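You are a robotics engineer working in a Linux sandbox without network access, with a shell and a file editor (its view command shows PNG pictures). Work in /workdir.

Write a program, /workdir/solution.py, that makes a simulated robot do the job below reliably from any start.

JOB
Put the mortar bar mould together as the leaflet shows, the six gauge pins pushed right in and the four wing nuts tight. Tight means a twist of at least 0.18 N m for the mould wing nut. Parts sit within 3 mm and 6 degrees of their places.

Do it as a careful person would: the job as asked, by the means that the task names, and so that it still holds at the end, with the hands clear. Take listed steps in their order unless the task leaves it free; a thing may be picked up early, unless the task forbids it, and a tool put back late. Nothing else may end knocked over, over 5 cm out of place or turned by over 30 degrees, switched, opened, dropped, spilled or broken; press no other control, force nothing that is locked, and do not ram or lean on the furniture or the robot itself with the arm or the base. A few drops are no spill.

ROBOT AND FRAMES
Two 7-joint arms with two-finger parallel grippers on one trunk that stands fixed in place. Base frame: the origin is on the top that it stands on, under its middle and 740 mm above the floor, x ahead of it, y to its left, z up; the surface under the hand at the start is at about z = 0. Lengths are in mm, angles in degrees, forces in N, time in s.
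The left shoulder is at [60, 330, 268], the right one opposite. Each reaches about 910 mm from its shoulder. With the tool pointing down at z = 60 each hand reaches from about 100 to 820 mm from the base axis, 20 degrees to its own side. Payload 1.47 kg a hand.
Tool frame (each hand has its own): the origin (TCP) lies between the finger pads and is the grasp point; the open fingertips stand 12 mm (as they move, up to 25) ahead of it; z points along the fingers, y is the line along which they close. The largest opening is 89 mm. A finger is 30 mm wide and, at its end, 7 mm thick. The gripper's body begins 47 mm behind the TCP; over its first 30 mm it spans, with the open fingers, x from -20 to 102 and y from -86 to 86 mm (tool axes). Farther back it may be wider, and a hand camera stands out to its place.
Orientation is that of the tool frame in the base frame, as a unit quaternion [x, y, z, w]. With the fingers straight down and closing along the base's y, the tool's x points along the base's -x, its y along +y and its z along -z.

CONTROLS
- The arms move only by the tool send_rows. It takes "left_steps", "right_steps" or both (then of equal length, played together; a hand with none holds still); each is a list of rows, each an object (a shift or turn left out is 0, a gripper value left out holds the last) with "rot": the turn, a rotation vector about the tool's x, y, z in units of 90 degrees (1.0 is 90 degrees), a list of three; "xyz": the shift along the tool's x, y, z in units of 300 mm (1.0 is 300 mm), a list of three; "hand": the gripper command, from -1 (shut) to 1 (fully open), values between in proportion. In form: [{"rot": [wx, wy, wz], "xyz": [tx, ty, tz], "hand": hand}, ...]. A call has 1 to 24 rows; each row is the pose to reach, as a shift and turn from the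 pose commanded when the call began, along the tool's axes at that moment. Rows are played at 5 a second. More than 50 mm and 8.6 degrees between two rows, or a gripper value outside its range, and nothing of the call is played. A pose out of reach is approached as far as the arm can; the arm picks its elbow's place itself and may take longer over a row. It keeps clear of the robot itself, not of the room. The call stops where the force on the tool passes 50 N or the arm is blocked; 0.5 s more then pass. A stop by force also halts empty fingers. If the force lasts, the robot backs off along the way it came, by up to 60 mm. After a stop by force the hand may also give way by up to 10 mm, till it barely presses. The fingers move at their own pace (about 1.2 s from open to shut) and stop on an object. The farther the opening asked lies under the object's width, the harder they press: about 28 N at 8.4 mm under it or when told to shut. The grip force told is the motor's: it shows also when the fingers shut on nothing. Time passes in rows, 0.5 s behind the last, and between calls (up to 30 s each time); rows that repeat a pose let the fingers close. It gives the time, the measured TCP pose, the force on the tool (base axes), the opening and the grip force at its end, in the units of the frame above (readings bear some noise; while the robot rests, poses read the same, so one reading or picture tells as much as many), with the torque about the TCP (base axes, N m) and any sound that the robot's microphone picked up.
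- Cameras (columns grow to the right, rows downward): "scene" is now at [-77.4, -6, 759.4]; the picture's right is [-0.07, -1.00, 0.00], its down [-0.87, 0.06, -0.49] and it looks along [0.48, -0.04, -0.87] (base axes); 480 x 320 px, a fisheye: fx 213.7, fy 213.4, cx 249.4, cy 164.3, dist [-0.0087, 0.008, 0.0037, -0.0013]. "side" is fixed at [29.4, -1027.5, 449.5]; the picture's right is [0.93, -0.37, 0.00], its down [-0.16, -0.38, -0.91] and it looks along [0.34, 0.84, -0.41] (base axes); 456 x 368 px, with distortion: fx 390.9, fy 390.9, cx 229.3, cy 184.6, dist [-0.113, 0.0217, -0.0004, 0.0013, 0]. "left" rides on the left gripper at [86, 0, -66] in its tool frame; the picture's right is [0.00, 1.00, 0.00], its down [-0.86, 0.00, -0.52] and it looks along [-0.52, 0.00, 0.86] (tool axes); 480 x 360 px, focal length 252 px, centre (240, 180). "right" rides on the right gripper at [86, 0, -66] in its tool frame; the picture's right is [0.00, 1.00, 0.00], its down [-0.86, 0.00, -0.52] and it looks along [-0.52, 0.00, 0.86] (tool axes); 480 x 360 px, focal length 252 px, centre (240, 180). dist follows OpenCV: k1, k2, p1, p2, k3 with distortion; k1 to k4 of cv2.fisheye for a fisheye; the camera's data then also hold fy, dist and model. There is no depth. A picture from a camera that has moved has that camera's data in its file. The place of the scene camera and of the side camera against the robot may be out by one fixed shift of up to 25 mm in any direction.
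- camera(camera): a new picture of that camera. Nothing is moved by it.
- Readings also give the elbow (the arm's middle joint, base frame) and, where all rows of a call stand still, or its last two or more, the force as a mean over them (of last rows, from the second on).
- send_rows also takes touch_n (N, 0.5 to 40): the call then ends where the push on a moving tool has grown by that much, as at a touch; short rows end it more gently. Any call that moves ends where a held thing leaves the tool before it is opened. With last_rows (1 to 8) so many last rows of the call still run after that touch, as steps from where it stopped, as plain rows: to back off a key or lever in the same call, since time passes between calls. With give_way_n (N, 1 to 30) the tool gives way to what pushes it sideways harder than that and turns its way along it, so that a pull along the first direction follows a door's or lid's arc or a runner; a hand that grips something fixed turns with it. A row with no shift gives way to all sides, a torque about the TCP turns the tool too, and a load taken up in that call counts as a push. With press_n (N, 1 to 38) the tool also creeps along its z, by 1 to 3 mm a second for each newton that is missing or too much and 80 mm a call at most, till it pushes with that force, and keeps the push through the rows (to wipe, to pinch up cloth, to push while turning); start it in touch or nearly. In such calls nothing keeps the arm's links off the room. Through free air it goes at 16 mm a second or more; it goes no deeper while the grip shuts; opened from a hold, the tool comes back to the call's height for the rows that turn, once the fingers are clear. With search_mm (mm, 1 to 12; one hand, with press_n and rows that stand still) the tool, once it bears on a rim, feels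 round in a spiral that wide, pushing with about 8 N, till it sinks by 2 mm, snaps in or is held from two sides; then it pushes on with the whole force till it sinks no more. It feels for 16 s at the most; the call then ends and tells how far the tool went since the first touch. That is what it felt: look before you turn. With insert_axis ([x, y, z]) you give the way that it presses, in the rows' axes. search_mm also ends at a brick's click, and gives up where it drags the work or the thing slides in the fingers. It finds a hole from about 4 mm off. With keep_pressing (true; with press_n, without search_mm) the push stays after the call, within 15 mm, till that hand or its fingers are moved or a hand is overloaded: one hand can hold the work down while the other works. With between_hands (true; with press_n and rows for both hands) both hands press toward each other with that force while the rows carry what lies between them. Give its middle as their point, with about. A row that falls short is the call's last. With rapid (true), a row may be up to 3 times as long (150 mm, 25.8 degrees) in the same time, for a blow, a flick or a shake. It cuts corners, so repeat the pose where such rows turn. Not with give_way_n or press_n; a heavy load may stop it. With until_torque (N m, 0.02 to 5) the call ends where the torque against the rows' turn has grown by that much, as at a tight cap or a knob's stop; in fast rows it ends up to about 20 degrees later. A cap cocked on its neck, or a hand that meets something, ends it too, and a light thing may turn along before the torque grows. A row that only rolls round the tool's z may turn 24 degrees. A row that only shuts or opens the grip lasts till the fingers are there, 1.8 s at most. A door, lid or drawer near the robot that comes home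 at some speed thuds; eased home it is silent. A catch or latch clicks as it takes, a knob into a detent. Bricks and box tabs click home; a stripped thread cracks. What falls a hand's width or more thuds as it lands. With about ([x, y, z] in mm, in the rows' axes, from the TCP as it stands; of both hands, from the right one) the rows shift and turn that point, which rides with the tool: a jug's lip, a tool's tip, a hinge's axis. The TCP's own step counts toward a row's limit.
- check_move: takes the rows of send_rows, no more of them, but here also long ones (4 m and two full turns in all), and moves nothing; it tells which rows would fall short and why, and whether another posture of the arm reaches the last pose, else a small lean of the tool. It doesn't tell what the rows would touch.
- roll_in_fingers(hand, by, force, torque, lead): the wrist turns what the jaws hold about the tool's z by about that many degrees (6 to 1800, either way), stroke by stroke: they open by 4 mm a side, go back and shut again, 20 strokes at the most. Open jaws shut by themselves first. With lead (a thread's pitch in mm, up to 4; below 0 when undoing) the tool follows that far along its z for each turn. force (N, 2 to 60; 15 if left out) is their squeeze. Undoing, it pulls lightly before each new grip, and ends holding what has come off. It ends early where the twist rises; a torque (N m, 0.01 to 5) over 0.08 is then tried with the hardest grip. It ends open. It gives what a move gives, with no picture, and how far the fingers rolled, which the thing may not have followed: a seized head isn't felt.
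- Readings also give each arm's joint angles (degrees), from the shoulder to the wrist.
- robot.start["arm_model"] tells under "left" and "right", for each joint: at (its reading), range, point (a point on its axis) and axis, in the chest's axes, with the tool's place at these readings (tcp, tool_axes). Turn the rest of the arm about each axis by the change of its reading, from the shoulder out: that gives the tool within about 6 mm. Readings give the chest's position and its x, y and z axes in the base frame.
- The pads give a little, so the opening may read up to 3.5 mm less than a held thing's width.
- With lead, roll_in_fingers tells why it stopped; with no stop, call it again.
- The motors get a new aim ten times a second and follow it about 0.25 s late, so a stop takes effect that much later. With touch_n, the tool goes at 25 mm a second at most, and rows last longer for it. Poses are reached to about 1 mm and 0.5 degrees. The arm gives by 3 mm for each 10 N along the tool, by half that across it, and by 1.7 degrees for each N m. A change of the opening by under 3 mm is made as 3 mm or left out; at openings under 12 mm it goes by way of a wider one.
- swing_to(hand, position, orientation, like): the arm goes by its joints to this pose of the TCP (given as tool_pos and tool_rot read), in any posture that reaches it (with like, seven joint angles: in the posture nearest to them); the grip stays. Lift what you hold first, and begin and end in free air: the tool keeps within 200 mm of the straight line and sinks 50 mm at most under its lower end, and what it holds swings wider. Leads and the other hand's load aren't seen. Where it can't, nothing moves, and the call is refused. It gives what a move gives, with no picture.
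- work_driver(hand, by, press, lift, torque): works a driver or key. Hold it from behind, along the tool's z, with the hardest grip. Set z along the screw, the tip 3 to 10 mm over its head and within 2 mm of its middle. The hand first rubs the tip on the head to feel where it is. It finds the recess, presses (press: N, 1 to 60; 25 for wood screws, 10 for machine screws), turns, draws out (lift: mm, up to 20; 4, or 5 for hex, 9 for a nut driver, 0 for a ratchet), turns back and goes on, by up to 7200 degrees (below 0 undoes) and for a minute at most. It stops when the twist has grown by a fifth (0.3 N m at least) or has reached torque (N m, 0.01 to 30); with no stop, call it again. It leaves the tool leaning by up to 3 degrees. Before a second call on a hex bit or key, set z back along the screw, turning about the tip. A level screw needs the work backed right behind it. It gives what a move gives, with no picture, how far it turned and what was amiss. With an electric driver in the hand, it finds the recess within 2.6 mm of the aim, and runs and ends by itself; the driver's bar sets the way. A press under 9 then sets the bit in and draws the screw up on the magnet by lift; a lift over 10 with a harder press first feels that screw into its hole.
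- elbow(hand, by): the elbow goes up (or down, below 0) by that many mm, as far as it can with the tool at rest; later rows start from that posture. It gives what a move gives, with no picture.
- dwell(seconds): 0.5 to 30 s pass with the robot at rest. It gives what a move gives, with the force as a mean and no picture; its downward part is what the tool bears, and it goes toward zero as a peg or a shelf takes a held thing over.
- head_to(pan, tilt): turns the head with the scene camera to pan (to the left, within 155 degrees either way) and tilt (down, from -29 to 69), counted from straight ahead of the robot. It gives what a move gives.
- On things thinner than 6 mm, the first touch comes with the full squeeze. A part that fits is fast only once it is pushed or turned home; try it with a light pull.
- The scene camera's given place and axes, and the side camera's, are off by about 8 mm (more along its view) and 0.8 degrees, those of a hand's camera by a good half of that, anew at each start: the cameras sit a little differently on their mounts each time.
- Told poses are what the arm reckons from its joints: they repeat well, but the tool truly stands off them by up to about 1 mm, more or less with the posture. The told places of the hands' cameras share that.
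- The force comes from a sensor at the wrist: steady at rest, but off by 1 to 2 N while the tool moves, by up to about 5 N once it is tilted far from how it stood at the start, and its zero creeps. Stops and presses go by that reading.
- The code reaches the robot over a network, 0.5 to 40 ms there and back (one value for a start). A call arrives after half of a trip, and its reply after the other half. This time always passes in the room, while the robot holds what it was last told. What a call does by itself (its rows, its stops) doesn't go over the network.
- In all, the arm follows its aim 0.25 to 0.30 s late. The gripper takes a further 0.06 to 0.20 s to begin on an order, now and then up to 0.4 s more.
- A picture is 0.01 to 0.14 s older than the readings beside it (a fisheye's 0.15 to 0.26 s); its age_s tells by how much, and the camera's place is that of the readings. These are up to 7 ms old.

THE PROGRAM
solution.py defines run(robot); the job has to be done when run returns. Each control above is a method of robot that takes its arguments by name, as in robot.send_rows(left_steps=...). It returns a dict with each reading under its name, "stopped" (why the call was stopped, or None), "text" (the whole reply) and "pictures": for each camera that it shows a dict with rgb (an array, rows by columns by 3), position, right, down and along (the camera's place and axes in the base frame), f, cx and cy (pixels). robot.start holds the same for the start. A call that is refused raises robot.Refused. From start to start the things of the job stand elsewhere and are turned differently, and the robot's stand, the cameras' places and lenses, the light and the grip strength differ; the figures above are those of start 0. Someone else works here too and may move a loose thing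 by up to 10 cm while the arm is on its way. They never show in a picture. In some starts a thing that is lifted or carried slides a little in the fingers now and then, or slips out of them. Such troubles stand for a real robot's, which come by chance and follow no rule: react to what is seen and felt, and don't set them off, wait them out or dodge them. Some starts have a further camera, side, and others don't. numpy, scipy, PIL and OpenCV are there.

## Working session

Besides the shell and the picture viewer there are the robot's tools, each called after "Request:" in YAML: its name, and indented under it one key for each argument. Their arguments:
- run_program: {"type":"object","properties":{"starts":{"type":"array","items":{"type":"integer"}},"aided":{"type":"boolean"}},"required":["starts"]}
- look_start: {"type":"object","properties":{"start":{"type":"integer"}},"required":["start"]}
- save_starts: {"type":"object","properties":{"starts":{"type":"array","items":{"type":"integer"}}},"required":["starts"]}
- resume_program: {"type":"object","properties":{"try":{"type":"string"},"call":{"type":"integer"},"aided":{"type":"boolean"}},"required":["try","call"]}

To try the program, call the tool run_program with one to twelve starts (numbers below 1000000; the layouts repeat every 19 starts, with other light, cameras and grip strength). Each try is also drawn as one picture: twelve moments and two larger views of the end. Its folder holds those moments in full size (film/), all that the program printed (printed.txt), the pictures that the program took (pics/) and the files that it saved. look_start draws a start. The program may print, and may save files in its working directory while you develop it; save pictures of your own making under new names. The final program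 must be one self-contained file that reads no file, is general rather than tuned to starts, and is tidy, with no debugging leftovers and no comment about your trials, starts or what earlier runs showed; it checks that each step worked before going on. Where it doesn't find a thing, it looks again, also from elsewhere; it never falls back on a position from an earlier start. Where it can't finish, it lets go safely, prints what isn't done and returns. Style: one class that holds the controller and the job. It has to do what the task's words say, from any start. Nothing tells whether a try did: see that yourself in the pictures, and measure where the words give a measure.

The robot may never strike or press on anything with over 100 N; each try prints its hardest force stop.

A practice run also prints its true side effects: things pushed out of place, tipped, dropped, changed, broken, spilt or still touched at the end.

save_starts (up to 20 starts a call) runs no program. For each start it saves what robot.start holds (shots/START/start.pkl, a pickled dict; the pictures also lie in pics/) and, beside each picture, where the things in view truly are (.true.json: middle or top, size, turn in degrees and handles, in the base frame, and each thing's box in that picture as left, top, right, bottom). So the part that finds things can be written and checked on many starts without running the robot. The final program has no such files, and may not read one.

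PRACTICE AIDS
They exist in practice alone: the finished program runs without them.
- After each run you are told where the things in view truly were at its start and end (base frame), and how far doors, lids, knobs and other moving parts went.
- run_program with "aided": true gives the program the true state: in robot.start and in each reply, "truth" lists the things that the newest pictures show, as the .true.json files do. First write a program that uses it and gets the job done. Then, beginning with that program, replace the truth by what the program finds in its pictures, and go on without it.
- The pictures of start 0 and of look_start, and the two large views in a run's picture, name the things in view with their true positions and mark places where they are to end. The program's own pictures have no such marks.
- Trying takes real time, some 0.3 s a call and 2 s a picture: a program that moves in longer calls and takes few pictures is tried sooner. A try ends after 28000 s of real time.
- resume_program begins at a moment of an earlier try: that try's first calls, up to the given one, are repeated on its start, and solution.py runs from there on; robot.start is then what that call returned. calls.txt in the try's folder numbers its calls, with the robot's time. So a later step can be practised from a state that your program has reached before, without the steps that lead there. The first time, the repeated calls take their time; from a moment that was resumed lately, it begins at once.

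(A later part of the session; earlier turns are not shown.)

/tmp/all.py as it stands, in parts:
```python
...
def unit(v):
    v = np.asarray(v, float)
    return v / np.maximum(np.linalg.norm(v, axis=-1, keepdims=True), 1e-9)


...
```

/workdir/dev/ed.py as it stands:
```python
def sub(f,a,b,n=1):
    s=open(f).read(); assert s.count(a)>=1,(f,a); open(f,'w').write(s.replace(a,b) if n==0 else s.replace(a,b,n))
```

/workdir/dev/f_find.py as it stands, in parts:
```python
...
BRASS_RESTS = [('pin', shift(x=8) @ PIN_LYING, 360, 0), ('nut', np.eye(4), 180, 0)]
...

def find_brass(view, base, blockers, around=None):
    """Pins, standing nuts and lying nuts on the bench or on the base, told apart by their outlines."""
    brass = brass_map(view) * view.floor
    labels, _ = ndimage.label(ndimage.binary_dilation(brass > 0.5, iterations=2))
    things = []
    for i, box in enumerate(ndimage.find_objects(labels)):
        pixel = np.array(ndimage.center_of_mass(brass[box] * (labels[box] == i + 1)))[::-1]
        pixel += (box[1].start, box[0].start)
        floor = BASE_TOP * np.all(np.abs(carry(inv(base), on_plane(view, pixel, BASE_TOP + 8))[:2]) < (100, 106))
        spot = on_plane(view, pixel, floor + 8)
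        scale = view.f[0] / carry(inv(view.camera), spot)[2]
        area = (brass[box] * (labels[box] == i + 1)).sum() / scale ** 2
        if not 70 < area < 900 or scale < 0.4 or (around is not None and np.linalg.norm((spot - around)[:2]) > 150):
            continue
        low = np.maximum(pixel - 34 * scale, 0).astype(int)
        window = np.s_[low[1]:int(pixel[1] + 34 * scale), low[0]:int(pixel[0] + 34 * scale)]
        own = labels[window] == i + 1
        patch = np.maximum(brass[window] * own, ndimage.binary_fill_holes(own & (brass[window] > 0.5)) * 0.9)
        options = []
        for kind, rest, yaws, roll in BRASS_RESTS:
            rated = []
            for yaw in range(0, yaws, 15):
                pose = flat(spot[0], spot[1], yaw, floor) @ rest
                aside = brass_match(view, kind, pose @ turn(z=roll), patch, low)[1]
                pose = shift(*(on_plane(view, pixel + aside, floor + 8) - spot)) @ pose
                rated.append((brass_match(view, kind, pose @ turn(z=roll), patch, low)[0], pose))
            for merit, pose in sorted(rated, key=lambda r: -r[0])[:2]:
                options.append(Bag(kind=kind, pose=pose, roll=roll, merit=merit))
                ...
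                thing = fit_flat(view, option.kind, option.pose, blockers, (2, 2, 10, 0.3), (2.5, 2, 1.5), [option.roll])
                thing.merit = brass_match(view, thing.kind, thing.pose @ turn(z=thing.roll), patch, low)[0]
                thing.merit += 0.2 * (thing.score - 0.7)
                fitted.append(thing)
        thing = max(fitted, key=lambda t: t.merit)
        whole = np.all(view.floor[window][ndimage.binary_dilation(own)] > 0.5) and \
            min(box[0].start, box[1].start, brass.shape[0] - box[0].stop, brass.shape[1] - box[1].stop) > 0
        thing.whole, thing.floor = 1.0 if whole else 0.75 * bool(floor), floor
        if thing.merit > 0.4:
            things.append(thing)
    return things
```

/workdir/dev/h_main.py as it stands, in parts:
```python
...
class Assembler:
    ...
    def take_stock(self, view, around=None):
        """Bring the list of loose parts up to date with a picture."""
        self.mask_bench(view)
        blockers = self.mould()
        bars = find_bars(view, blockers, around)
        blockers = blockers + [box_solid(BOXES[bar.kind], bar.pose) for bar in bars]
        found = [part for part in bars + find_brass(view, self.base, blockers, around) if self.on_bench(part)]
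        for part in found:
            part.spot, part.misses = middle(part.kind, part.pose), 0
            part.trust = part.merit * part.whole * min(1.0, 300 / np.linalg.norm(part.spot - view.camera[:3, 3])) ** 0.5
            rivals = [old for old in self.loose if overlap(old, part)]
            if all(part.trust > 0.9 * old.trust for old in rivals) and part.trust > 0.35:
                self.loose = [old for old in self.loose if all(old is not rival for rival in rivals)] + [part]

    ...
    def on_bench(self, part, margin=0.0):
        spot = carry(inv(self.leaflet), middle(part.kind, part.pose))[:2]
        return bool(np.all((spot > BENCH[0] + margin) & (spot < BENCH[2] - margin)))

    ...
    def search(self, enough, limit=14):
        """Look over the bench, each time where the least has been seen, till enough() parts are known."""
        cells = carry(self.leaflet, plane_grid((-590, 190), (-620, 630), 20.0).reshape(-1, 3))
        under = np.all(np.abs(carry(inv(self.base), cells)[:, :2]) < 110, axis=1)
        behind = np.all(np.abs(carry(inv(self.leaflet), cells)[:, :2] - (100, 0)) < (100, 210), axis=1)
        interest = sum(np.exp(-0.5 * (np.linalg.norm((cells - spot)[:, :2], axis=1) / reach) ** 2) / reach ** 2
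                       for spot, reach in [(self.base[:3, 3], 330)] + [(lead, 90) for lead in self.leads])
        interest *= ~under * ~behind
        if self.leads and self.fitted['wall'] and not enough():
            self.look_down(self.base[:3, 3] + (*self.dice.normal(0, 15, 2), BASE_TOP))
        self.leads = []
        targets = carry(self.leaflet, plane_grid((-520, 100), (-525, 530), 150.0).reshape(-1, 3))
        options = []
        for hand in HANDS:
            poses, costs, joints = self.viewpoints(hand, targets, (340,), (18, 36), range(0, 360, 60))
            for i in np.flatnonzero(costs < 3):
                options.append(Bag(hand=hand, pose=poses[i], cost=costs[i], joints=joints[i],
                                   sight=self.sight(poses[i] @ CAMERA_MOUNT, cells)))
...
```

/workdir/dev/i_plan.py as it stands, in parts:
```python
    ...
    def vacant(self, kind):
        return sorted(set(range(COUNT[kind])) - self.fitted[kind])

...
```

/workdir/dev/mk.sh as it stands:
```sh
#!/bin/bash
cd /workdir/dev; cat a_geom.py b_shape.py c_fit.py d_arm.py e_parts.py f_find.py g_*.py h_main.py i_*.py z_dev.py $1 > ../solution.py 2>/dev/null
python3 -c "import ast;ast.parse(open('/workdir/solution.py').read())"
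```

```bash
cd /workdir/dev; cat i_work.py i_xfit.py
```

```text
    # ------------------------------------------------------------ picking up and setting down

    def move(self, goal, **options):
        stopped = self.glide(goal, **options)
        if stopped:
            raise Mishap(f'a move was cut short: {stopped}')

    def locate(self, part):
        """Look for a part where it was seen last; forget it if it is no longer there."""
        view, solids = self.look(), self.mould() + self.clutter(part)
        self.mask_bench(view)
        part.misses += 1
        seen = fit_flat(view, part.kind, part.pose, solids, (4, 4, 4, 0.3), (7, 5, 3, 2, 1.5))
        if part.kind in HALF and bar_merit(view, part.kind, seen.pose, solids, 1) > 0.45:
            part.pose = seen.pose
            return part
        self.loose = [other for other in self.loose if other is not part]
        self.take_stock(view, part.spot)
        other = next((other for other in self.loose if np.linalg.norm(other.spot - part.spot) < 12), None)
        if part.kind not in HALF and seen.score > max(0.65, other.score + 0.1 if other else 0):
            part.pose = seen.pose
            self.loose = [rest for rest in self.loose if rest is not other] + [part]
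            return part
        if other is not None and stance(other) == stance(part):
            twins = [other.pose] + [other.pose @ turn(z=180)] * (part.kind in ('wall', 'nut'))
            other.pose, other.misses = min(twins, key=lambda pose: swing_angle(pose, part.pose)), part.misses
            if swing_angle(other.pose, part.pose) < 20:
                return other
        self.leads.append(part.spot)
        raise Mishap(f'the {part.kind} is not where it was')

    def level_wings(self, goal, opening):
        """Press a lying nut's wings level, since slanted ones twist out from between the pads."""
        self.jaws(18)
        self.glide(shift(z=7.5) @ goal, step=4, touch_n=6)
        self.move(shift(z=17) @ goal, step=2)
        self.jaws(opening)

    def grasp(self, pick):
        """Go to a part, look closely and shut the fingers on it."""
        option = pick.hold
        self.use(pick.hand)
        self.jaws(option.opening + 20)
        self.travel(pick.joints, HOVER @ pick.part.pose @ inv(option.grip))
        part = self.locate(pick.part)
        solids = self.mould() + self.clutter(part)
        if not np.isfinite(self.takes(self.hand, [option], [part.pose], grown(solids, -2))[0][0, 0]):
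            raise Mishap(f'something is in the way of the {part.kind}')
        self.jaws(option.opening)
        self.move(shift(z=40) @ part.pose @ inv(option.grip), step=20, rest=1)
        view = self.look()
        self.mask_bench(view)
        guesses = [] if part.kind in HALF else find_brass(view, self.base, solids, part.spot)
        guesses = [guess.pose for guess in guesses + [part] if guess.kind == part.kind
                   and gap(guess.pose, part.pose) < 8 and swing_angle(guess.pose, part.pose) < 20]
        seen = max((fit_flat(view, part.kind, pose, solids, (3, 3, 4, 0.3), (6, 4, 3, 2, 1.5)) for pose in guesses),
                   key=lambda found: found.score)
        if part.kind == 'plate' and groove_side(view, seen.pose) < 0:
            part.pose = seen.pose @ turn(z=180)
            raise Mishap('the plate stands the other way round')
        if seen.score < 0.4:
            raise Mishap(f'the {part.kind} is not clear to see')
        part.pose = seen.pose
        goal = part.pose @ inv(option.grip)
        self.move(shift(z=32) @ goal, step=10)
        if stance(part) == 'lying nut' and option.final:
            self.level_wings(goal, option.opening)
        self.move(goal, step=5, touch_n=6)
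        width = self.jaws(0)
        if abs(width - option.width) > 2.5:
            self.jaws(option.opening)
            raise Mishap(f'the {part.kind} was not caught')
        return part

    def take_up(self, part, option):
        self.loose = [other for other in self.loose if other is not part]
        self.loads[self.hand] = Bag(**vars(option), kind=part.kind, stance=stance(part), misses=part.misses,
                                    tries=0, astray=False)
        self.load.grip = self.load.taken = inv(self.tool()) @ part.pose
        self.move(HOVER @ self.aim, step=15)

    def pick_up(self, pick):
        self.take_up(self.grasp(pick), pick.hold)
        self.sight_load(self.look(), fresh=True)

    def drag(self, pick):
        part = self.grasp(pick)
        part.pose = part.pose @ pick.slide
        part.spot = middle(part.kind, part.pose)
        self.glide(part.pose @ inv(pick.hold.grip), step=5, touch_n=15)
        self.jaws(pick.hold.opening)
        self.move(HOVER @ self.aim)

    def retrieve(self, part):
        """Get a small part that can't be taken in the usual ways out into the open."""
        self.loose = [other for other in self.loose if other is not part]
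        self.leads.append(part.spot)
        self.look_down(part.spot)
        near = [other for other in self.loose if other.kind not in HALF and np.linalg.norm(other.spot - part.spot) < 25]
        if not near:
            raise Mishap(f'the {part.kind} is not where it was')
        part = near[0]
        pick = self.plan_pinch(part, part.pose) or self.plan_rake(part)
        goal = part.pose @ inv(pick.hold.grip)
        self.use(pick.hand)
        self.jaws(pick.hold.opening)
        self.travel(pick.joints, HOVER @ goal)
        self.move(shift(z=45) @ goal, step=15)
        if pick.way is None:
            self.move(goal, step=4, touch_n=6)
            if self.jaws(0) < 4:
                raise Mishap(f'the {part.kind} was not caught')
            self.take_up(part, pick.hold)
            self.load.astray = True
        else:
            self.move(shift(z=4) @ goal, step=5, touch_n=6)
            self.glide(shift(*pick.way) @ goal, step=3, press_n=5)
            part.spot, part.pose, part.misses = part.spot + pick.way, shift(*pick.way) @ part.pose, 4
            self.move(HOVER @ self.aim, step=15)

    def make_room(self, kind):
        """Before the parts of a kind go on, pull the base a little aside if it stands too cramped."""
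        pull = self.plan_pull() if self.pulls < 4 else None
        if pull is None:
            self.roomy.add(kind)
            return
        self.pulls += 1
        self.use(pull.hand)
        self.jaws(30)
        self.travel(pull.joints, HOVER @ self.base @ pull.tool)
        self.sight_mould(self.look())
        self.move(shift(z=20) @ self.base @ pull.tool, step=15)
        self.move(self.base @ pull.tool, step=5, touch_n=6)
        self.jaws(0)
        self.glide(shift(*pull.way) @ self.aim, step=3, touch_n=30)
        self.aims[self.hand], self.base, self.base_lost = self.tool(), pull.end, True
        self.jaws(30)
        self.move(HOVER @ self.aim, step=15)

    def let_go(self):
        load, self.loads[self.hand] = self.load, None
        self.jaws(load.opening)

    def set_aside(self):
        """Set the load down on a free spot, to take it anew."""
        load, spot = self.load, self.plan_relay()
        self.travel(spot.joints, HOVER @ spot.pose @ inv(load.grip))
        self.sight_load(self.look())
        self.move(shift(z=12) @ spot.pose @ inv(load.grip), step=15)
        self.glide(shift(z=-0.3) @ spot.pose @ inv(load.grip), step=1, touch_n=4)
        self.let_go()
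        self.loose.append(Bag(kind=load.kind, pose=spot.pose, spot=middle(load.kind, spot.pose), trust=0.8,
                              score=0.0, floor=0.0, misses=load.misses - 1))
        self.move(HOVER @ self.aim)

    # ------------------------------------------------------------ fitting the parts

    def place_of_load(self, seat):
        return inv(seat) @ self.tool() @ self.load.grip

    def line_up(self, pose, back):
        """Bring the load to a pose by way of a point just before it, where the arm's sag is taken out."""
        goal = pose @ inv(self.load.grip)
        self.move(shift(*back) @ goal, step=12)
        self.aims[self.hand] = self.tool()
        self.move(goal, step=5, rest=2)

    def wiggle(self, way, depth, radius, **options):
        """Go depth along the z of a frame while weaving across it, so that a part slips off any rim."""
        rows = np.arange(1, 25)
        weave = radius * np.sin(2 * np.pi * rows[:, None] / (8, 6, 12)) * (1, 1, 0.35)
        return self.play([way @ flat(*sway, depth * row / 24) @ inv(way) @ self.aim
                          for row, sway in zip(rows, weave)], **options)

    def wrench(self):
        return np.concatenate([self.reading('ft_force'), self.reading('wrist_torque')])

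    def ease(self, free):
        """Shift and turn away from what pushes the load sideways; free is the wrench with nothing touched."""
        x, y, _, _, _, twist = self.wrench() - free
        spot = self.aim[:3, 3]
        step = np.clip((0.25 * x, 0.25 * y, 3 * twist), (-1, -1, -0.5), (1, 1, 0.5))
        self.move(shift(*spot) @ flat(*step) @ shift(*-spot) @ self.aim)

    def deliver(self):
        """Bring the load to the handiest free seat, or else to a spot from where it can go there."""
        load = self.load
        seats, costs, joints = self.puts(self.hand, load.kind, [load])
        costs = costs[0] + self.effort(self.hand, joints[0])
        load.tries += 1
        if load.astray or load.tries > 3 or not np.isfinite(costs.min()):
            self.set_aside()
            return False
        i, spin = seats[costs.argmin()]
        above = approach(load.kind, self.seat(load.kind, i) @ turn(z=spin), load.grip)[0]
        self.travel(joints[0, costs.argmin()], above)
        view = self.look()
        self.sight_load(view)
        self.sight_mould(view)
        if load.astray:
            raise Mishap(f'the {load.kind} has slid in the fingers')
        put_in = {'pin': self.insert_pin, 'nut': self.start_nut}.get(load.kind, self.lower_bar)
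        put_in(self.seat(load.kind, i) @ turn(z=spin))
        self.fitted[load.kind].add(i)
        return True

    def level_bar(self, seat):
        """If the bar has swivelled in the fingers, raise its low end; tells the height of the other above the seat."""
        aim, load, grip = self.aim, self.load, self.load.grip
        self.sight_load(self.look())
        self.aims[self.hand] = aim
        if abs(self.place_of_load(seat)[0, 3]) > 4.5:
            load.grip = grip
        place = self.place_of_load(seat)
        tilt = rotvec(place)[1]
        end = carry(place, (-np.sign(tilt) * HALF[load.kind][0] * 0.92, 0, 0))
        if abs(tilt) > 1:
            self.move(seat @ shift(*end) @ turn(y=-tilt) @ shift(*-end) @ inv(seat) @ self.aim, step=1.2)
        return end[2]

    def sink_bar(self, seat, free, entry):
        """Work a bar down stage by stage; tells whether it came to rest on the base."""
        low_stops = 0
        for _ in range(14):
            height = self.place_of_load(seat)[2, 3]
            stopped = self.wiggle(seat @ DOWN, min(height + 4, 4 if height > entry - 6 else 11), 1.1, touch_n=9)
            height = self.level_bar(seat)
            low_stops += bool(stopped and height < 5)
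            if stopped and height < 2 or low_stops == 2:
                return True
            if height > entry - 2.5:
                return False
            if stopped:
                self.move(shift(z=2.5) @ self.aim, step=1, rest=2)
            self.ease(free)
        return False

    def lower_bar(self, seat):
        load = self.load
        entry = STUD_TOP - BASE_TOP if load.kind == 'plate' else BAR_HEIGHT
        self.line_up(shift(z=entry + 1.5) @ seat, 5 * UP)
        free = self.wrench()
        self.wiggle(seat @ DOWN, 4.5, 1.3 + 0.3 * load.tries)
        if not self.sink_bar(seat, free, entry):
            for _ in range(int((entry + 14 - self.place_of_load(seat)[2, 3]) / 11)):
                self.wiggle(seat @ DOWN, -11, 0.8)
            raise Mishap(f'the {load.kind} did not go in')
        if load.kind == 'plate':
            self.move(shift(*-seat[:3, 1] * (1.8 + self.place_of_load(seat)[1, 3])) @ self.aim, step=1, rest=1)
        self.let_go()
        self.move(HOVER @ self.aim, step=20)

    def feel_in(self, way, start, depth):
        """From start, work a small load by depth along the z of way into its seat; tells whether it went in."""
        for x, y in ((0, 0), (1.2, 0), (-1.2, 0), (0, 1.2), (0, -1.2)):
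            self.line_up(way @ shift(x, y) @ inv(way) @ start, -4 * way[:3, 2])
            self.wiggle(way, 4.5, 1.5, touch_n=8)
            for attempt in range(5):
                gone = (self.tool() @ self.load.grip - start)[:3, 3] @ way[:3, 2]
                if gone > depth - (1.5 if attempt < 2 else 3.5):
                    return True
                if attempt == 4 or (attempt and gone < 4.5):
                    break
                self.wiggle(way, depth + 1 - gone, 0.8, touch_n=6)
            self.wiggle(way, -gone - 2, 0.5)
        return False

    def insert_pin(self, seat):
        self.move(approach('pin', seat, self.load.grip)[1], step=15)
        if not self.feel_in(seat @ turn(y=90), seat @ shift(x=-25.5), 24.5):
            self.load.astray = True
            raise Mishap('the pin did not go in')
        grip = self.load.grip
        self.let_go()
        self.push_pin(seat, grip)

    def push_pin(self, seat, grip):
        """Push a pin home with the edge of the shut fingers, turned as they would be to hold it at grip."""
        edge = carry(inv(grip), [(x, 0, fingertip(0) - z) for x in (-15.1, 15.1) for z in range(25)])
        home = seat @ shift(x=-16 - edge[np.abs(edge[:, 2]) < 6.5, 0].max()) @ inv(grip)
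        self.move(shift(*-10 * seat[:3, 0]) @ home, step=10)
        self.jaws(0)
        self.glide(shift(*4 * seat[:3, 0]) @ home, step=1, touch_n=7)
        if (home - self.tool())[:3, 3] @ seat[:3, 0] > 2:
            self.wiggle(seat @ turn(y=90), 12, 0.8, touch_n=10)
        self.move(shift(*-10 * seat[:3, 0]) @ home, step=10)
        self.move(shift(z=80) @ self.aim)

    def start_nut(self, seat):
        place = inv(self.base) @ seat
        self.move(shift(z=36) @ seat @ inv(self.load.grip), step=15, rest=1)
        self.sight_mould(self.look(), needed=False)
        seat = self.base @ place
        if not self.feel_in(seat @ DOWN, shift(z=STUD_TOP - MOULD_TOP + 1.5) @ seat, 8.5):
            self.load.astray = True
            raise Mishap('the nut did not go onto its stud')
        self.let_go()
        self.move(HOVER @ self.aim, step=20)

    # ------------------------------------------------------------ tightening

    def roll(self, start, was, to, step=22.0, **options):
        """Turn the tool about its axis, between angles counted from start; tells the angle that it got to."""
        count = int(abs(to - was) / step) + 1
        sink = np.linspace(0, max(to - was, 0) / 150, count + 1)
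        stopped = self.play([start @ turn(z=angle) @ shift(z=depth)
                             for angle, depth in zip(np.linspace(was, to, count + 1), sink)][step < 8:], **options)
        if stopped and 'torque' not in stopped:
            raise Mishap(f'the turn was cut short: {stopped}')
        return (heading(inv(start) @ self.tool()) + 60) % 360 - 60 if stopped else to

    def twist(self):
        return self.reading('wrist_torque')[2]

    def screw_down(self, start, angle):
        """Half turns with the hub between the pads till the nut bears, then small steps till it is tight."""
        bearing, unloaded = False, []
        for _ in range(22):
            unloaded.append(self.twist())
            if abs(self.jaws(0) - 12) > 2.5:
                raise Mishap('the nut was not caught')
            if not bearing and angle < 180:
                angle = self.roll(start, angle, 180, until_torque=0.15)
                bearing = angle != 180
            for _ in range(int(min(205 - angle, 70) / 5) if bearing else 0):
                angle = self.roll(start, angle, angle + 5, step=1.3)
                if self.twist() - np.mean(unloaded) > TIGHT:
                    self.jaws(NUT_CLEAR)
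                    return
            bearing = self.twist() - np.mean(unloaded) > 0.12
            self.jaws(NUT_CLEAR)
            if angle > 160:
                angle = self.roll(start, angle, angle - 180)
        raise Mishap('the nut does not get tight')

    def feel_wings(self):
        """How high the nut that was just turned stands, by a touch on its wings."""
        above = shift(z=30) @ self.aim
        self.move(above, step=10)
        self.jaws(0)
        self.glide(shift(z=-19) @ above, step=1.5, touch_n=3)
        height = self.tool()[2, 3] - fingertip(0)
        self.move(shift(z=50) @ above)
        return height

    def tighten(self, i):
        plan = self.plan_turning(i)
        if not np.isfinite(plan.cost):
            raise Mishap('no room to turn the nut')
        self.use(plan.hand)
        self.jaws(NUT_CLEAR)
        self.travel(plan.joints, HOVER @ self.seat('nut', i) @ turn(z=plan.yaw) @ TURNING)
        view = self.look()
        self.sight_mould(view)
        nut = self.sight_nut(view, i)
        start = self.seat('nut', i) @ turn(z=plan.yaw) @ TURNING
        angle = self.roll(HOVER @ start, 0, (heading(start) - heading(nut) + 15) % 180 - 15)
        self.move(shift(z=25) @ start @ turn(z=angle), step=25)
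        self.move(start @ turn(z=angle), step=5, touch_n=6)
        self.screw_down(start, angle)
        if abs(self.feel_wings() - MOULD_TOP - BOXES['nut'][5]) > 3:
            raise Mishap('the nut is not down on the plate')
        self.tight.add(i)
        if len(self.tight) == COUNT['nut']:
            self.inspected.clear()
        return True
```

```bash
cd /workdir/dev; cat i_yjob.py z_dev.py; cat t23.py dbg.py t4lib.py
```

```text
    # ------------------------------------------------------------ the job

    def recover(self):
        """After a mishap, get the hand straight up into free air."""
        for _ in range(3):
            spheres = self.bulk(self.reading('width'), self.load)
            rise = TRAVEL_FLOOR + 15 - (carry(self.tool(), spheres[:, :3])[:, 2] - spheres[:, 3]).min()
            if self.load is None and rise > 0:
                self.jaws(min(self.reading('width') + 12, WIDE))
            if rise <= 0 or not self.glide(shift(z=rise + 1) @ self.aim, step=5, touch_n=20):
                return
            if self.load:
                self.leads.append(self.tool()[:3, 3])
                self.let_go()

    def persist(self, step, *arguments, tries=16):
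        """Repeat a step till it tells that it is done, getting clear and looking again after each mishap."""
        upset = False
        for _ in range(tries):
            try:
                if upset:
                    self.recover()
                if self.base_lost:
                    self.find_mould()
                upset = False
                if step(*arguments) is not False:
                    return
            except (Mishap, ValueError, cv2.error, self.robot.Refused) as mishap:
                self.note(mishap)
                upset = True
        raise Mishap(f'{step.__name__} did not succeed')

    @staticmethod
    def note(mishap):
        print('Trying again:', mishap)

    def ready_hand(self, hand):
        self.use(hand)
        self.calibrate()

    def fit_next(self, kind):
        """One go at bringing another part of a kind to its seat."""
        if self.load is None:
            if self.leads:
                self.search(lambda: all(self.missing(other) <= 0 for other in COUNT), limit=4)
            pick = self.plan(kind)
            awkward = [part for part in self.loose if part.kind == kind and kind not in HALF]
            if pick is None and awkward:
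                self.retrieve(awkward[self.dice.integers(len(awkward))])
                return False
            if pick is None:
                self.loose = [part for part in self.loose if part.kind != kind]
                self.search(lambda: self.missing(kind) <= 0)
                return False
            if pick.slide is not None:
                self.drag(pick)
                return False
            self.pick_up(pick)
        return self.deliver()

    def press_home(self, i):
        holds = [option for option in HOLDS['pin'] if option.final]
        chains = [[approach('pin', self.seat('pin', i), option.grip)] for option in holds]
        rated = {hand: self.rate_holds(hand, holds, chains, self.mould(('pin', i)) + self.clutter()) for hand in HANDS}
        hand = min(HANDS, key=lambda hand: rated[hand][0].min())
        k = rated[hand][0].argmin()
        if not np.isfinite(rated[hand][0][k, 0]):
            raise Mishap('no room to push the pin')
        self.use(hand)
        self.jaws(0)
        self.travel(rated[hand][1][k, 0], chains[k][0][0])
        self.sight_mould(self.look())
        for pose in approach('pin', self.seat('pin', i), holds[k].grip)[1:3]:
            self.move(pose, step=10, touch_n=8)
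        self.push_pin(self.seat('pin', i), holds[k].grip)

    def inspect_pins(self, side):
        """Look at the pins of one end plate, and push in one that stands out."""
        plate = self.base @ PLACES['plate'][side]
        view = self.look_at(carry(plate, (0, -6, 20)), (200, 250), (12, 28), lambda pose: abs(
            carry(inv(plate), (pose @ CAMERA_MOUNT)[:3, 3])[1] + 30) / 20 + 2 * abs(pose[:3, 0] @ plate[:3, 0]))
        self.sight_mould(view)
        for i in sorted(self.fitted['pin'] & set(range(3 * side, 3 * side + 3))):
            if self.sight_pin(view, i) > 1.5:
                self.press_home(i)
                return False
        self.inspected.add(side)
        return True

    def next_step(self):
        """The first thing on the leaflet that is still to do."""
        for kind in COUNT:
            if self.load and self.load.kind != kind and len(self.fitted[kind]) < COUNT[kind]:
                return self.set_aside,
            if kind not in self.roomy:
                return self.make_room, kind
            if len(self.fitted[kind]) < COUNT[kind]:
                return self.fit_next, kind
            if kind == 'pin' and len(self.inspected) < 2:
                return self.inspect_pins, min({0, 1} - self.inspected)
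        slack = [i for i in (0, 3, 1, 2) if i not in self.tight]
        return (self.tighten, slack[0]) if slack else None

    def advance(self):
        step, *arguments = self.next_step()
        return step(*arguments)

    def withdraw(self):
        """Set down what is still held, and raise the hand."""
        for step in (self.recover, self.set_aside, self.park):
            try:
                if self.load or step != self.set_aside:
                    self.persist(step, tries=3)
            except Mishap as mishap:
                print(mishap)

    def survey(self):
        self.persist(self.get_bearings, tries=4)
        for hand in HANDS[::-1]:
            self.persist(self.ready_hand, hand, tries=4)
        self.persist(self.read_leaflet, tries=4)
        self.persist(self.search, lambda: all(self.missing(kind) <= 0 for kind in COUNT), tries=4)

    def work(self):
        try:
            self.survey()
            for _ in range(60):
                if self.next_step() is None:
                    break
                self.persist(self.advance)
        except Mishap as mishap:
            print('Giving up:', mishap)
        self.withdraw()
        undone = [f'{COUNT[kind] - len(places)} x {kind} not fitted' for kind, places in self.fitted.items()
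                  if len(places) < COUNT[kind]]
        undone += ['pins not checked'] * (len(self.inspected) < 2)
        undone += [f'{4 - len(self.tight)} x nut not tight'] * (len(self.tight) < 4)
        print('Not done: ' + ', '.join(undone) if undone else 'The mould is assembled and its nuts are tight.')

import pickle, time, os, copy, traceback
np.set_printoptions(precision=2,suppress=True,linewidth=200)
NAMES={'plate':'end plate','wall':'mould wall','pin':'gauge pin','nut':'mould wing nut'}
class Spy:
    "logs pictures, states and truth for offline work"
    def __init__(s,robot):
        s.r=robot; s.Refused=robot.Refused; s.start=robot.start; s.truth=robot.start.get('truth'); s.job=None; s.n=0; s.T=time.time(); s.calls=0; s.f=open('trace.txt','w')
    def __getattr__(s,name):
        def call(**k):
            s.calls+=1
            try: o=getattr(s.r,name)(**k)
            except s.r.Refused as e:
                print(s.calls,name,'REFUSED',e,np.round(k.get('like',[])),np.round(k.get('position',[])),file=s.f,flush=True); raise
            j=s.job
            if name=='camera':
                s.truth=o.get('truth'); s.n+=1
                where=[f.name for f in traceback.extract_stack() if f.name not in('call','look','<module>')][-3:]
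                pickle.dump(dict(picture=o['pictures'][k['camera']],camera=k['camera'],truth=s.truth,state=j.snapshot(),where=where,call=s.calls),open(f'v{s.n:03d}.pkl','wb'))
                print(s.calls,'camera',k['camera'],f'v{s.n:03d}',where,file=s.f,flush=True)
            elif name!='check_move':
                h=j.hand; extra=[l for l in o['text'].split('\n') if (':' not in l[:26] or l.startswith(('sound','heard'))) and 'joints allow' not in l and not l.startswith('stopped')]
                print(s.calls,name,h,len(k.get(h+'_steps',[])),{a:b for a,b in k.items() if a in('touch_n','press_n','search_mm','until_torque','give_way_n')},'t',o['t'],o[h+'_tool_pos'],'F',o[h+'_ft_force'],'T',o[h+'_wrist_torque'],'w',o[h+'_width'],o[h+'_grip_force'],'q',np.round(o[h+'_joint angles']).astype(int).tolist(),(o['stopped'] or '')[:90],extra or '',file=s.f,flush=True)
            return o
        return call
class Dev(Assembler):
    def snapshot(s):
        d={k:v for k,v in vars(s).items() if k not in('robot','now','dice') and not callable(v)}
        d['now']={k:v for k,v in s.now.items() if k not in('pictures','truth')}
        return d
    def say(s,*a):
        print('   #',*a,f"[{s.robot.calls} t={s.now['t']} real={time.time()-s.robot.T:.0f}]",file=s.robot.f,flush=True)
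    def truth(s,kind,spot):
        L=[t for t in s.robot.truth or [] if t['name']==NAMES.get(kind,'mould base')]
        if L:
            t=min(L,key=lambda t:np.linalg.norm(np.array(t['centre'])-spot)); return np.array(t['centre']),t['yaw'],t['tilt']
    def err(s,kind,pose):
        t=s.truth(kind,middle(kind,pose) if kind in BOXES else pose[:3,3])
        if t is None: return 'unseen'
        m=middle(kind,pose) if kind in BOXES else pose[:3,3]
        return f"err{np.round(m-t[0],1)} yaw{wrap(heading(pose)-t[1]-90*(kind=='plate'),180):.1f} tilt{t[2]}"
    def sight_load(s,view,fresh=False):
        g=s.load.grip
        try: r=super().sight_load(view,fresh)
        except Mishap as m: s.say(m); raise
        d=s.load.grip; p=np.array([s.load.pad[0],0,s.load.pad[1]]); e=d@inv(g)
        print('   # load',s.load.kind,f'{r.score:.2f}',r.count,'ASTRAY '+str(r.x.round(1)) if s.load.astray else '','same' if d is g else np.append(carry(e,p)-p,rotvec(e)).round(1),s.err(s.load.kind,view.tool@d),file=s.robot.f,flush=True); return r
    def fit_mould(s,view,pose):
        r=super().fit_mould(view,pose); print('   # mould',f'{r.score:.2f}',r.count,r.x.round(2),s.err('base',r.base),file=s.robot.f,flush=True); return r
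    def note(s,m):
        print('   # MISHAP',repr(m)[:150],[f.name for f in traceback.extract_tb(m.__traceback__)][3:],file=s.robot.f,flush=True)
        if not isinstance(m,Mishap): traceback.print_exc(file=s.robot.f)
    def advance(s):
        st=s.next_step(); r=super().advance(); print('   # STEP',st[0].__name__,st[1:],r,s.now['t'],file=s.robot.f,flush=True); return r
    def pick_up(s,p):
        print('   # PICK',p.hand,stance(p.part),p.part.spot.round(),p.hold.pitch,p.hold.opening,p.hold.final,round(p.cost,1),file=s.robot.f,flush=True); return super().pick_up(p)
    def set_aside(s):
        s.say('ASIDE',s.load.stance,s.load.astray,s.load.tries); return super().set_aside()
    def drag(s,p):
        s.say('DRAG',p.part.kind); return super().drag(p)
    def feel_wings(s):
        r=super().feel_wings(); s.say('wings',round(r,1)); return r
    def plan_pull(s):
        r=super().plan_pull()
        if r: s.say('PULL',r.hand,r.stud,r.way.round(),(r.end[:2,3]-s.base[:2,3]).round(),round(heading(inv(s.base)@r.end)),r.cramped)
        return r
    def find_mould(s):
        s.fit_mould=lambda *a:Assembler.fit_mould(s,*a)
        try: super().find_mould()
        finally: del s.fit_mould
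        s.say('FOUND',s.base[:2,3].round(1),round(heading(s.base),1),s.err('base',s.base))
    def retrieve(s,p):
        s.say('RETRIEVE',stance(p),p.spot.round(),p.floor,p.misses); return super().retrieve(p)
    def level_bar(s,seat):
        r=super().level_bar(seat); print('   # height',round(r,1),file=s.robot.f); return r
    def sight_nut(s,v,i):
        r=super().sight_nut(v,i); print('   # nut',i,r[2,3].round(1),s.err('nut',r),file=s.robot.f); return r
    def sight_pin(s,v,i):
        r=super().sight_pin(v,i); print('   # pin',i,round(r,1),s.err('pin',s.seat('pin',i)),file=s.robot.f); return r
def resumed(robot,path):
    spy=Spy(robot); j=Dev.__new__(Dev); vars(j).update(pickle.load(open('/workdir/runs/'+path+'.pkl','rb'))['state']); [vars(j).setdefault(*kv) for kv in dict(home=j.base,roomy={k for k in COUNT if j.fitted[k]},pulls=0,margin=0.,tints={h:(.3,5.) for h in HANDS}).items()]; [vars(p).setdefault('floor',0.) for p in j.loose]; j.robot=spy; spy.job=j; j.dice=np.random.default_rng(0); j.now=robot.start; j.skew=dict(j.offsets); j.aims={h:j.tool(h) for h in HANDS}; return j
def tell(j,w=''):
    print(w,j.reading('tool_pos'),'F',j.reading('ft_force'),'T',j.reading('wrist_torque'),'w',j.reading('width'),(j.now['stopped'] or '')[:230])
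def true(j,kind):
    j.look(); p=j.tool()[:3,3]; L=[t for t in j.robot.truth if t['name']==NAMES[kind]]
    if L: t=min(L,key=lambda t:np.linalg.norm(np.array(t['centre'])-p)); print('   truth',t['centre'],t['yaw'],t['tilt'],t.get('foot_top_z'))
"brass found on the base in saved views, against truth"
from dbg import *
for run in sys.argv[1:]:
    n=0
    for p in sorted(glob.glob(f'/workdir/runs/{run}/v*.pkl'))[8:]:
        d=pickle.load(open(p,'rb'))
        if not {'search','locate','inspect_pins','find_mould'}&set(d['where']): continue
        j,v,d=restore(p); j.mask_bench(v); n+=1
        F=find_brass(v,j.base,j.mould(),j.base[:3,3])
        for f in F:
            m=middle(f.kind,f.pose); T=[t for t in d['truth'] if t['name'] in('gauge pin','mould wing nut') and t['centre'][2]<28]
            t=min(T,key=lambda t:np.linalg.norm(np.array(t['centre'])-m)) if T else None; e=np.linalg.norm(np.array(t['centre'])-m) if t else 99
            if f.floor and f.merit*f.whole>.3: print(p[14:-4],d['where'][-1],stance(f),carry(inv(j.base),m).round(),f'{f.merit:.2f} {f.score:.2f}',f.whole,'err',round(e,1), round(wrap(heading(f.pose)-t['yaw'],180)) if e<20 else '')
    print(run,n)
import pickle,sys,glob,os,time,json
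sys.path.insert(0,'/workdir/dev')
from sheet import sheet
open('/tmp/all.py','w').write(''.join(open(f).read() for f in sorted(glob.glob('/workdir/dev/[a-i]_*.py'))+['/workdir/dev/z_dev.py']))
exec(compile(open('/tmp/all.py').read(),'/tmp/all.py','exec'))
np.set_printoptions(precision=2,suppress=True,linewidth=200)
S=lambda s:pickle.load(open(f'/workdir/shots/{s}/start.pkl','rb'))
def draw(items,scale=2,colour=(255,0,0),ims=None):
    ims={} if ims is None else ims
    for view,body,local,bl,own in items:
        if id(view) not in ims: ims[id(view)]=cv2.resize(view.rgb,None,fx=scale,fy=scale,interpolation=cv2.INTER_CUBIC)
        im=ims[id(view)]; e=seen_edges(view,body,local,bl,own)
        for p in (e.pixels+.5)*scale-.5: cv2.circle(im,(int(round(p[0])),int(round(p[1]))),0 if scale<3 else 1,colour,-1)
    return list(ims.values())
def restore(path):
    d=pickle.load(open(path,'rb')); j=Dev.__new__(Dev); vars(j).update(d['state']); j.dice=np.random.default_rng(0); [vars(j).setdefault(*kv) for kv in dict(home=j.base,roomy=set(),pulls=0,margin=0.,tints={h:(.3,5.) for h in HANDS}).items()]; [vars(p).setdefault('floor',0.) for p in j.loose]
    j.robot=Bag(truth=d['truth'],camera=lambda camera:{'pictures':{camera:d['picture']}},calls=0,T=0,f=open('/dev/null','w'))
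    v=None
    if d['camera']!='scene': v=j.look(); v.rgb=d['picture']['rgb']
    return j,v,d
def shots(run,word=''):
    out=[]
    for p in sorted(glob.glob(f'/workdir/runs/{run}/v*.pkl')):
        if word in ' '.join(pickle.load(open(p,'rb'))['where']): out.append(p)
    return out
def layout(s):
    "all true things of a layout"
    T={}
    for f in glob.glob(f'/workdir/shots/{s%19}/pics/*.true.json'):
        for t in json.load(open(f))['things']: T[tuple(t['centre'])]=t
    return list(T.values())
"offline: plan the whole job on true layouts"
from dbg import *
LF=pickle.load(open('leaflets.pkl','rb'))
KIND={v:k for k,v in NAMES.items()}
def setup(s):
    j=Dev(Bag(start=dict(S(s)))); j.leaflet=LF[s]@shift(x=10)
    for t in layout(s):
        c=flat(*t['centre'][:2],t['yaw'])
        if t['name']=='mould base': j.base=c
        elif t['name'] in KIND:
            k=KIND[t['name']]; p={'plate':c@turn(z=90),'wall':c,'pin':c@shift(-4,0,7),'nut':c@NUT_LYING if t['tilt']>45 else c}[k]
            j.loose.append(Bag(kind=k,pose=p,trust=1,misses=0,floor=0))
    for h in HANDS: j.now[h+'_joint angles']=REST; j.now[h+'_width']=40
    return j
```

```bash
cd /workdir/dev; tail -22 e_parts.py; sed -n 1,82p f_find.py; cat tr.sh; cat ed.py; ls ../runs
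```

```text
def load_spheres(kind, grip):
    """The same for a part that is held at grip (its frame in the tool's frame)."""
    if kind in HALF:
        length, radius = HALF[kind]
        rows = [(x, 0, z, radius) for x in np.linspace(radius - length, length - radius, 9) for z in (radius, 34)]
    elif kind == 'pin':
        rows = [(-8, 0, 0, 7), (8, 0, 0, 3), (21, 0, 0, 3)]
    else:
        rows = [(0, 0, 6, 6), (-14, 0, 16, 4), (14, 0, 16, 4)]
    rows = np.array(rows, float)
    return np.column_stack([carry(grip, rows[:, :3]), rows[:, 3]])



def overlap(a, b):
    """Whether two sightings are of the same spot, so that only one of them can be right."""
    for one, other in ((a, b), (b, a)):
        inside = carry(inv(one.pose), middle(other.kind, other.pose))
        box = np.reshape(BOXES[one.kind], (3, 2))
        if np.all((inside > box[:, 0] - 14) & (inside < box[:, 1] + 14)):
            return True
    return False
# ---------------------------------------------------------------- finding things in pictures

def make_view(picture, correction=np.eye(4), offset=np.eye(4)):
    axes = np.column_stack([picture['right'], picture['down'], picture['along']])
    told = offset @ frame(picture['position'], Rotation.from_matrix(axes).as_matrix())
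    image = cv2.GaussianBlur(picture['rgb'].astype(np.float32), (0, 0), 0.6)
    logs = np.log(image + 8)
    return Bag(image=image, told=told, camera=told @ correction, tool=told @ inv(CAMERA_MOUNT),
               f=np.array([picture['f'], picture.get('fy', picture['f'])]), dist=picture.get('dist'),
               centre=np.array([picture['cx'], picture['cy']]) - 0.5, free=np.ones(image.shape[:2], np.float32),
               warm=logs[..., 0] - logs[..., 2], green=logs[..., 1] - logs[..., 0], light=logs.mean(axis=2))


def cover(view, corners, mask=None, value=0.0):
    """Paint over the outline of a convex body, given by its corners."""
    local = carry(inv(view.camera), corners)
    front, behind = local[local[:, 2] >= 10], local[local[:, 2] < 10]
    cuts = [a + (b - a) * (a[2] - 10) / (a[2] - b[2]) for a in front for b in behind]
    if len(front):
        pixels = project(view, np.vstack([front] + cuts), np.eye(4))
        hull = cv2.convexHull(np.clip(pixels * 8, -3e5, 3e5).astype(np.int32))
        cv2.fillConvexPoly(view.free if mask is None else mask, hull, value, shift=3)


def cover_spheres(view, spheres):
    cube = box_corners((-1, 1, -1, 1, -1, 1))
    ball = np.vstack([cube * 0.62, np.eye(3) * 1.07, np.eye(3) * -1.07])
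    for sphere in spheres:
        if carry(inv(view.camera), sphere[:3])[2] > 0.3 * sphere[3]:
            cover(view, sphere[:3] + ball * sphere[3])


def plane_grid(x_range, y_range, step, z=0.0):
    x, y = np.meshgrid(np.arange(*x_range, step), np.arange(*y_range, step), indexing='ij')
    return np.dstack([x, y, np.full(x.shape, z)]).astype(float)


def read(view, channel, points):
    """A channel's values at places in the room, and whether the picture shows these places."""
    pixels = project(view, points)
    shown = sample(view.free, pixels, cv2.BORDER_CONSTANT) > 0.99
    return sample(channel, pixels), shown & (carry(inv(view.camera), points)[..., 2] > 10)


def edge_evidence(view, pixels, along, blur=1.0):
    """0 to 1: whether the picture has an edge of that direction at these pixels."""
    cache = vars(view).setdefault('tensors', {})
    if blur not in cache:
        gx, gy = (cv2.Scharr(view.image, cv2.CV_32F, i, 1 - i) / 32 for i in (1, 0))
        tensor = np.dstack([(gx * gx).mean(axis=2), (gx * gy).mean(axis=2), (gy * gy).mean(axis=2)])
        cache[blur] = cv2.GaussianBlur(tensor, (0, 0), blur)
    j = sample(cache[blur], pixels)
    u, v = along[..., 0], along[..., 1]
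    across = np.sqrt(np.maximum(j[..., 0] * v * v - 2 * j[..., 1] * u * v + j[..., 2] * u * u, 0))
    lengthwise = np.sqrt(np.maximum(j[..., 0] * u * u + 2 * j[..., 1] * u * v + j[..., 2] * v * v, 0))
    strength = np.maximum(across - 1.3 * lengthwise - 0.5, 0)
    return strength / (strength + 3)


def edge_scores(view, points, tangents, locals_, blur):
    """The edge evidence of the same samples under many frames, as seen from the camera."""
    turned = np.swapaxes(locals_[:, :3, :3], 1, 2)
    placed = points @ turned + locals_[:, None, :3, 3]
    pixels = project(view, placed, np.eye(4))
    along = unit(project(view, placed + tangents @ turned, np.eye(4)) - pixels)
    return edge_evidence(view, pixels, along, blur), pixels


def spot_base(view, around=None):
    """The green base, roughly: a frame that may be out by a quarter turn."""
    step = 4.0
    grid = plane_grid((-100, 900), (-700, 700), step, BASE_TOP)
    (green, shown), (light, _) = (read(view, channel, grid) for channel in (view.green, view.light))
    shown &= light > np.log(20)
    near = shown & (np.linalg.norm(grid - ((330, 0, 0) if around is None else around), axis=2) < 400)
    if near.sum() < 500:
        return None
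    is_green = shown & (green > np.percentile(green[near], 25) + 0.2)
    is_green = ndimage.binary_opening(ndimage.binary_closing(is_green, iterations=4), iterations=6)
    labels, count = ndimage.label(is_green)
    patches = [grid[labels == i + 1] for i in range(count)]
    patches = [p for p in patches if 0.3 < len(p) * step ** 2 / (204 * 216) < 1.4]
#!/bin/bash
# tr.sh run from to : compact trace
awk -v a=${2:-0} -v b=${3:-99999} '/^[0-9]/{n=$1} n>=a&&n<=b' /workdir/runs/$1/trace.txt | sed -E "s/ q \[[^]]*\]//; s/send_rows //; s/camera (left|right) //; s/\{\} //; s/, /,/g; s/'//g; s/ +/ /g" | cut -c1-${W:-170}
def sub(f,a,b,n=1):
    s=open(f).read(); assert s.count(a)>=1,(f,a); open(f,'w').write(s.replace(a,b) if n==0 else s.replace(a,b,n))
002_start0
003_start0
004_start0
005_start0
006_start0
007_start0
008_start0
009_start0
009_start11
009_start5
010_start0
011_start0
012_start0
013_start0
014_start0
015_start0
016_start0
017_start0
018_start0
019_start0
020_start0
021_start0
022_start0
023_start0
024_start0
025_start0
026_start0
027_start0
027_start1
027_start2
027_start3
028_start3
029_start0
030_start0
030_start1
030_start10
030_start12
030_start16
030_start3
030_start5
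030_start9
031_start3
032_start10
```

```bash
cd /workdir/dev; python3 - <<'E'
from ed import sub
sub('f_find.py',"""        if not 70 < area < 900 or scale < 0.4 or (around is not None and np.linalg.norm((spot - around)[:2]) > 150):
            continue
""","""        if not 70 < area < 900 or scale < 0.4 or (around is not None and np.linalg.norm((spot - around)[:2]) > 150):
            continue
        if floor and unit(view.camera[:3, 3] - spot)[2] < 0.89:
            continue
""")
sub('h_main.py',"if self.leads and self.fitted['wall'] and not enough():","if self.fitted['plate'] and not enough():")
sub('h_main.py',"self.dice.normal(0, 15, 2)","self.dice.normal(0, 20, 2)")
E
python3 t23.py 030_start9 030_start1 030_start12 030_start10 030_start16 2>&1 | tail -50
```

```text
030_start9/v186 search lying nut [ -5. -59.  18.] 0.87 0.72 0.75 err 0.3 -7
030_start9/v187 search pin [-12. -65.  19.] 0.62 0.44 0.75 err 9.3 48
030_start9/v191 search lying nut [ -5. -58.  18.] 0.88 0.62 0.75 err 0.7 4
030_start9/v208 search pin [-14. -64.  19.] 0.71 0.45 0.75 err 10.4 44
030_start9/v216 search pin [-13. -61.  19.] 0.78 0.55 0.75 err 8.0 40
030_start9/v222 search pin [-12. -64.  19.] 0.78 0.45 0.75 err 8.5 49
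030_start9 234
030_start1/v131 search nut [ 53. -99.  23.] 0.69 0.84 0.75 err 0.6 0
030_start1/v170 search nut [  54. -100.   23.] 0.77 0.85 0.75 err 0.6 0
030_start1/v180 search nut [ 55. -99.  23.] 0.82 0.88 0.75 err 1.1 -1
030_start1/v184 search nut [  54. -100.   23.] 0.42 0.77 1.0 err 0.7 0
030_start1/v192 search nut [ 53. -99.  23.] 0.50 0.89 0.75 err 0.9 0
030_start1/v198 search nut [  54. -100.   23.] 0.46 0.79 1.0 err 0.9 0
030_start1/v252 search nut [  54. -100.   23.] 0.76 0.85 1.0 err 0.6 0
030_start1/v262 search nut [ 55. -99.  23.] 0.82 0.86 0.75 err 1.1 0
030_start1/v266 search nut [  54. -100.   23.] 0.48 0.80 1.0 err 0.8 0
030_start1/v280 search nut [  54. -100.   23.] 0.51 0.79 1.0 err 1.1 0
030_start1 210
030_start12 49
030_start10 35
030_start16 50
```

```bash
cd /workdir/dev; python3 - <<'E'
from ed import sub
sub('f_find.py','''def find_brass(view, base, blockers, around=None):
    """Pins, standing nuts and lying nuts on the bench or on the base, told apart by their outlines."""''',
'''def find_brass(view, base, blockers, around=None, fallen=None):
    """Pins, standing nuts and lying nuts on the bench, told apart by their outlines; and one kind on the base."""''')
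sub('f_find.py',"if floor and unit(view.camera[:3, 3] - spot)[2] < 0.89:","if floor and (fallen is None or unit(view.camera[:3, 3] - spot)[2] < 0.89):")
sub('f_find.py',"for kind, rest, yaws, roll in BRASS_RESTS:","for kind, rest, yaws, roll in [way for way in BRASS_RESTS if way[0] == fallen or not floor]:")
sub('f_find.py',"        if thing.merit > 0.4:\n            things","        if thing.merit > 0.4 and (thing.score > 0.5 or not floor):\n            things")
sub('h_main.py',"""        found = [part for part in bars + find_brass(view, self.base, blockers, around) if self.on_bench(part)]
        for part in found:
""","""        brass = find_brass(view, self.base, blockers, around, 'pin' if self.vacant('pin') else 'nut')
        for part in filter(self.on_bench, bars + brass):
""")
sub('t23.py',"j.base[:3,3])","j.base[:3,3],'pin' if j.vacant('pin') else 'nut')")
E
python3 t23.py 030_start9 030_start12 2>&1 | tail -50; cat t15.py
```

```text
030_start9/v186 search lying nut [ -5. -59.  18.] 0.87 0.72 0.75 err 0.3 -7
030_start9/v187 search lying nut [ -1. -61.  18.] 0.60 0.74 0.75 err 4.8 -42
030_start9/v191 search lying nut [ -5. -58.  18.] 0.88 0.62 0.75 err 0.7 4
030_start9/v208 search lying nut [ -4. -59.  18.] 0.69 0.63 0.75 err 1.5 -4
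030_start9/v216 search lying nut [ -3. -58.  18.] 0.70 0.75 0.75 err 2.9 -5
030_start9/v222 search lying nut [ -3. -58.  18.] 0.68 0.72 0.75 err 1.9 -7
030_start9 234
030_start12 49
from t4lib import *
def why(j,hand,chain,spheres,solids):
    arm=j.arms[hand]; room=j.room(); other=j.arm_spheres(HANDS[hand=='left'],REST); chain=np.array(chain); m=carry_all(chain,spheres[:,:3])
    sp=[clearance(m,spheres[:,3],[s]).min() for s in solids+room]; k=int(np.argmin(sp))
    out=f'tool {sp[k]:.0f}@{k-len(solids)}'
    J,real=postures(arm,chain[-1:]); 
    for q in J[real]:
        q=q[None]; links,tool=link_spheres(arm,q),carry_all(tool_frames(arm,q),spheres[:,:3]); up=arm.link<=2
        ev=np.concatenate([links,tool],axis=1); rr=np.concatenate([arm.radii,spheres[:,3]])
        out+=f" | s{strain(arm,q)[0]:.0f} l{clearance(links[:,2:],arm.radii[2:],solids+room)[0]-8:.0f} u{sphere_gap(tool,spheres[:,3],links[:,up],arm.radii[up])[0]-12:.0f} o{sphere_gap(ev,rr,other[:,:3],other[:,3])[0]-50:.0f}"
    return out
if __name__=='__main__':
    j=setup(1); j.fitted['plate']={0,1}; j.fitted['wall']={0,1,2}; p=[q for q in j.loose if q.kind=='wall' and q.pose[0,3]<100][0]; j.loose=[q for q in j.loose if q.kind in('pin','nut') or q is p]
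    for hand in HANDS:
        for share,yaw,pitch in itertools.product((.92,.6,-.92),(0,180),(0,25)):
            o=hold(np.eye(4),(share*82.5,0,30),yaw,pitch,(0,13),10,28,0)
            print(hand,share,yaw,pitch,why(j,hand,descent(p.pose@inv(o.grip)),hand_spheres(28),j.mould()+j.clutter(p))[:150])
```

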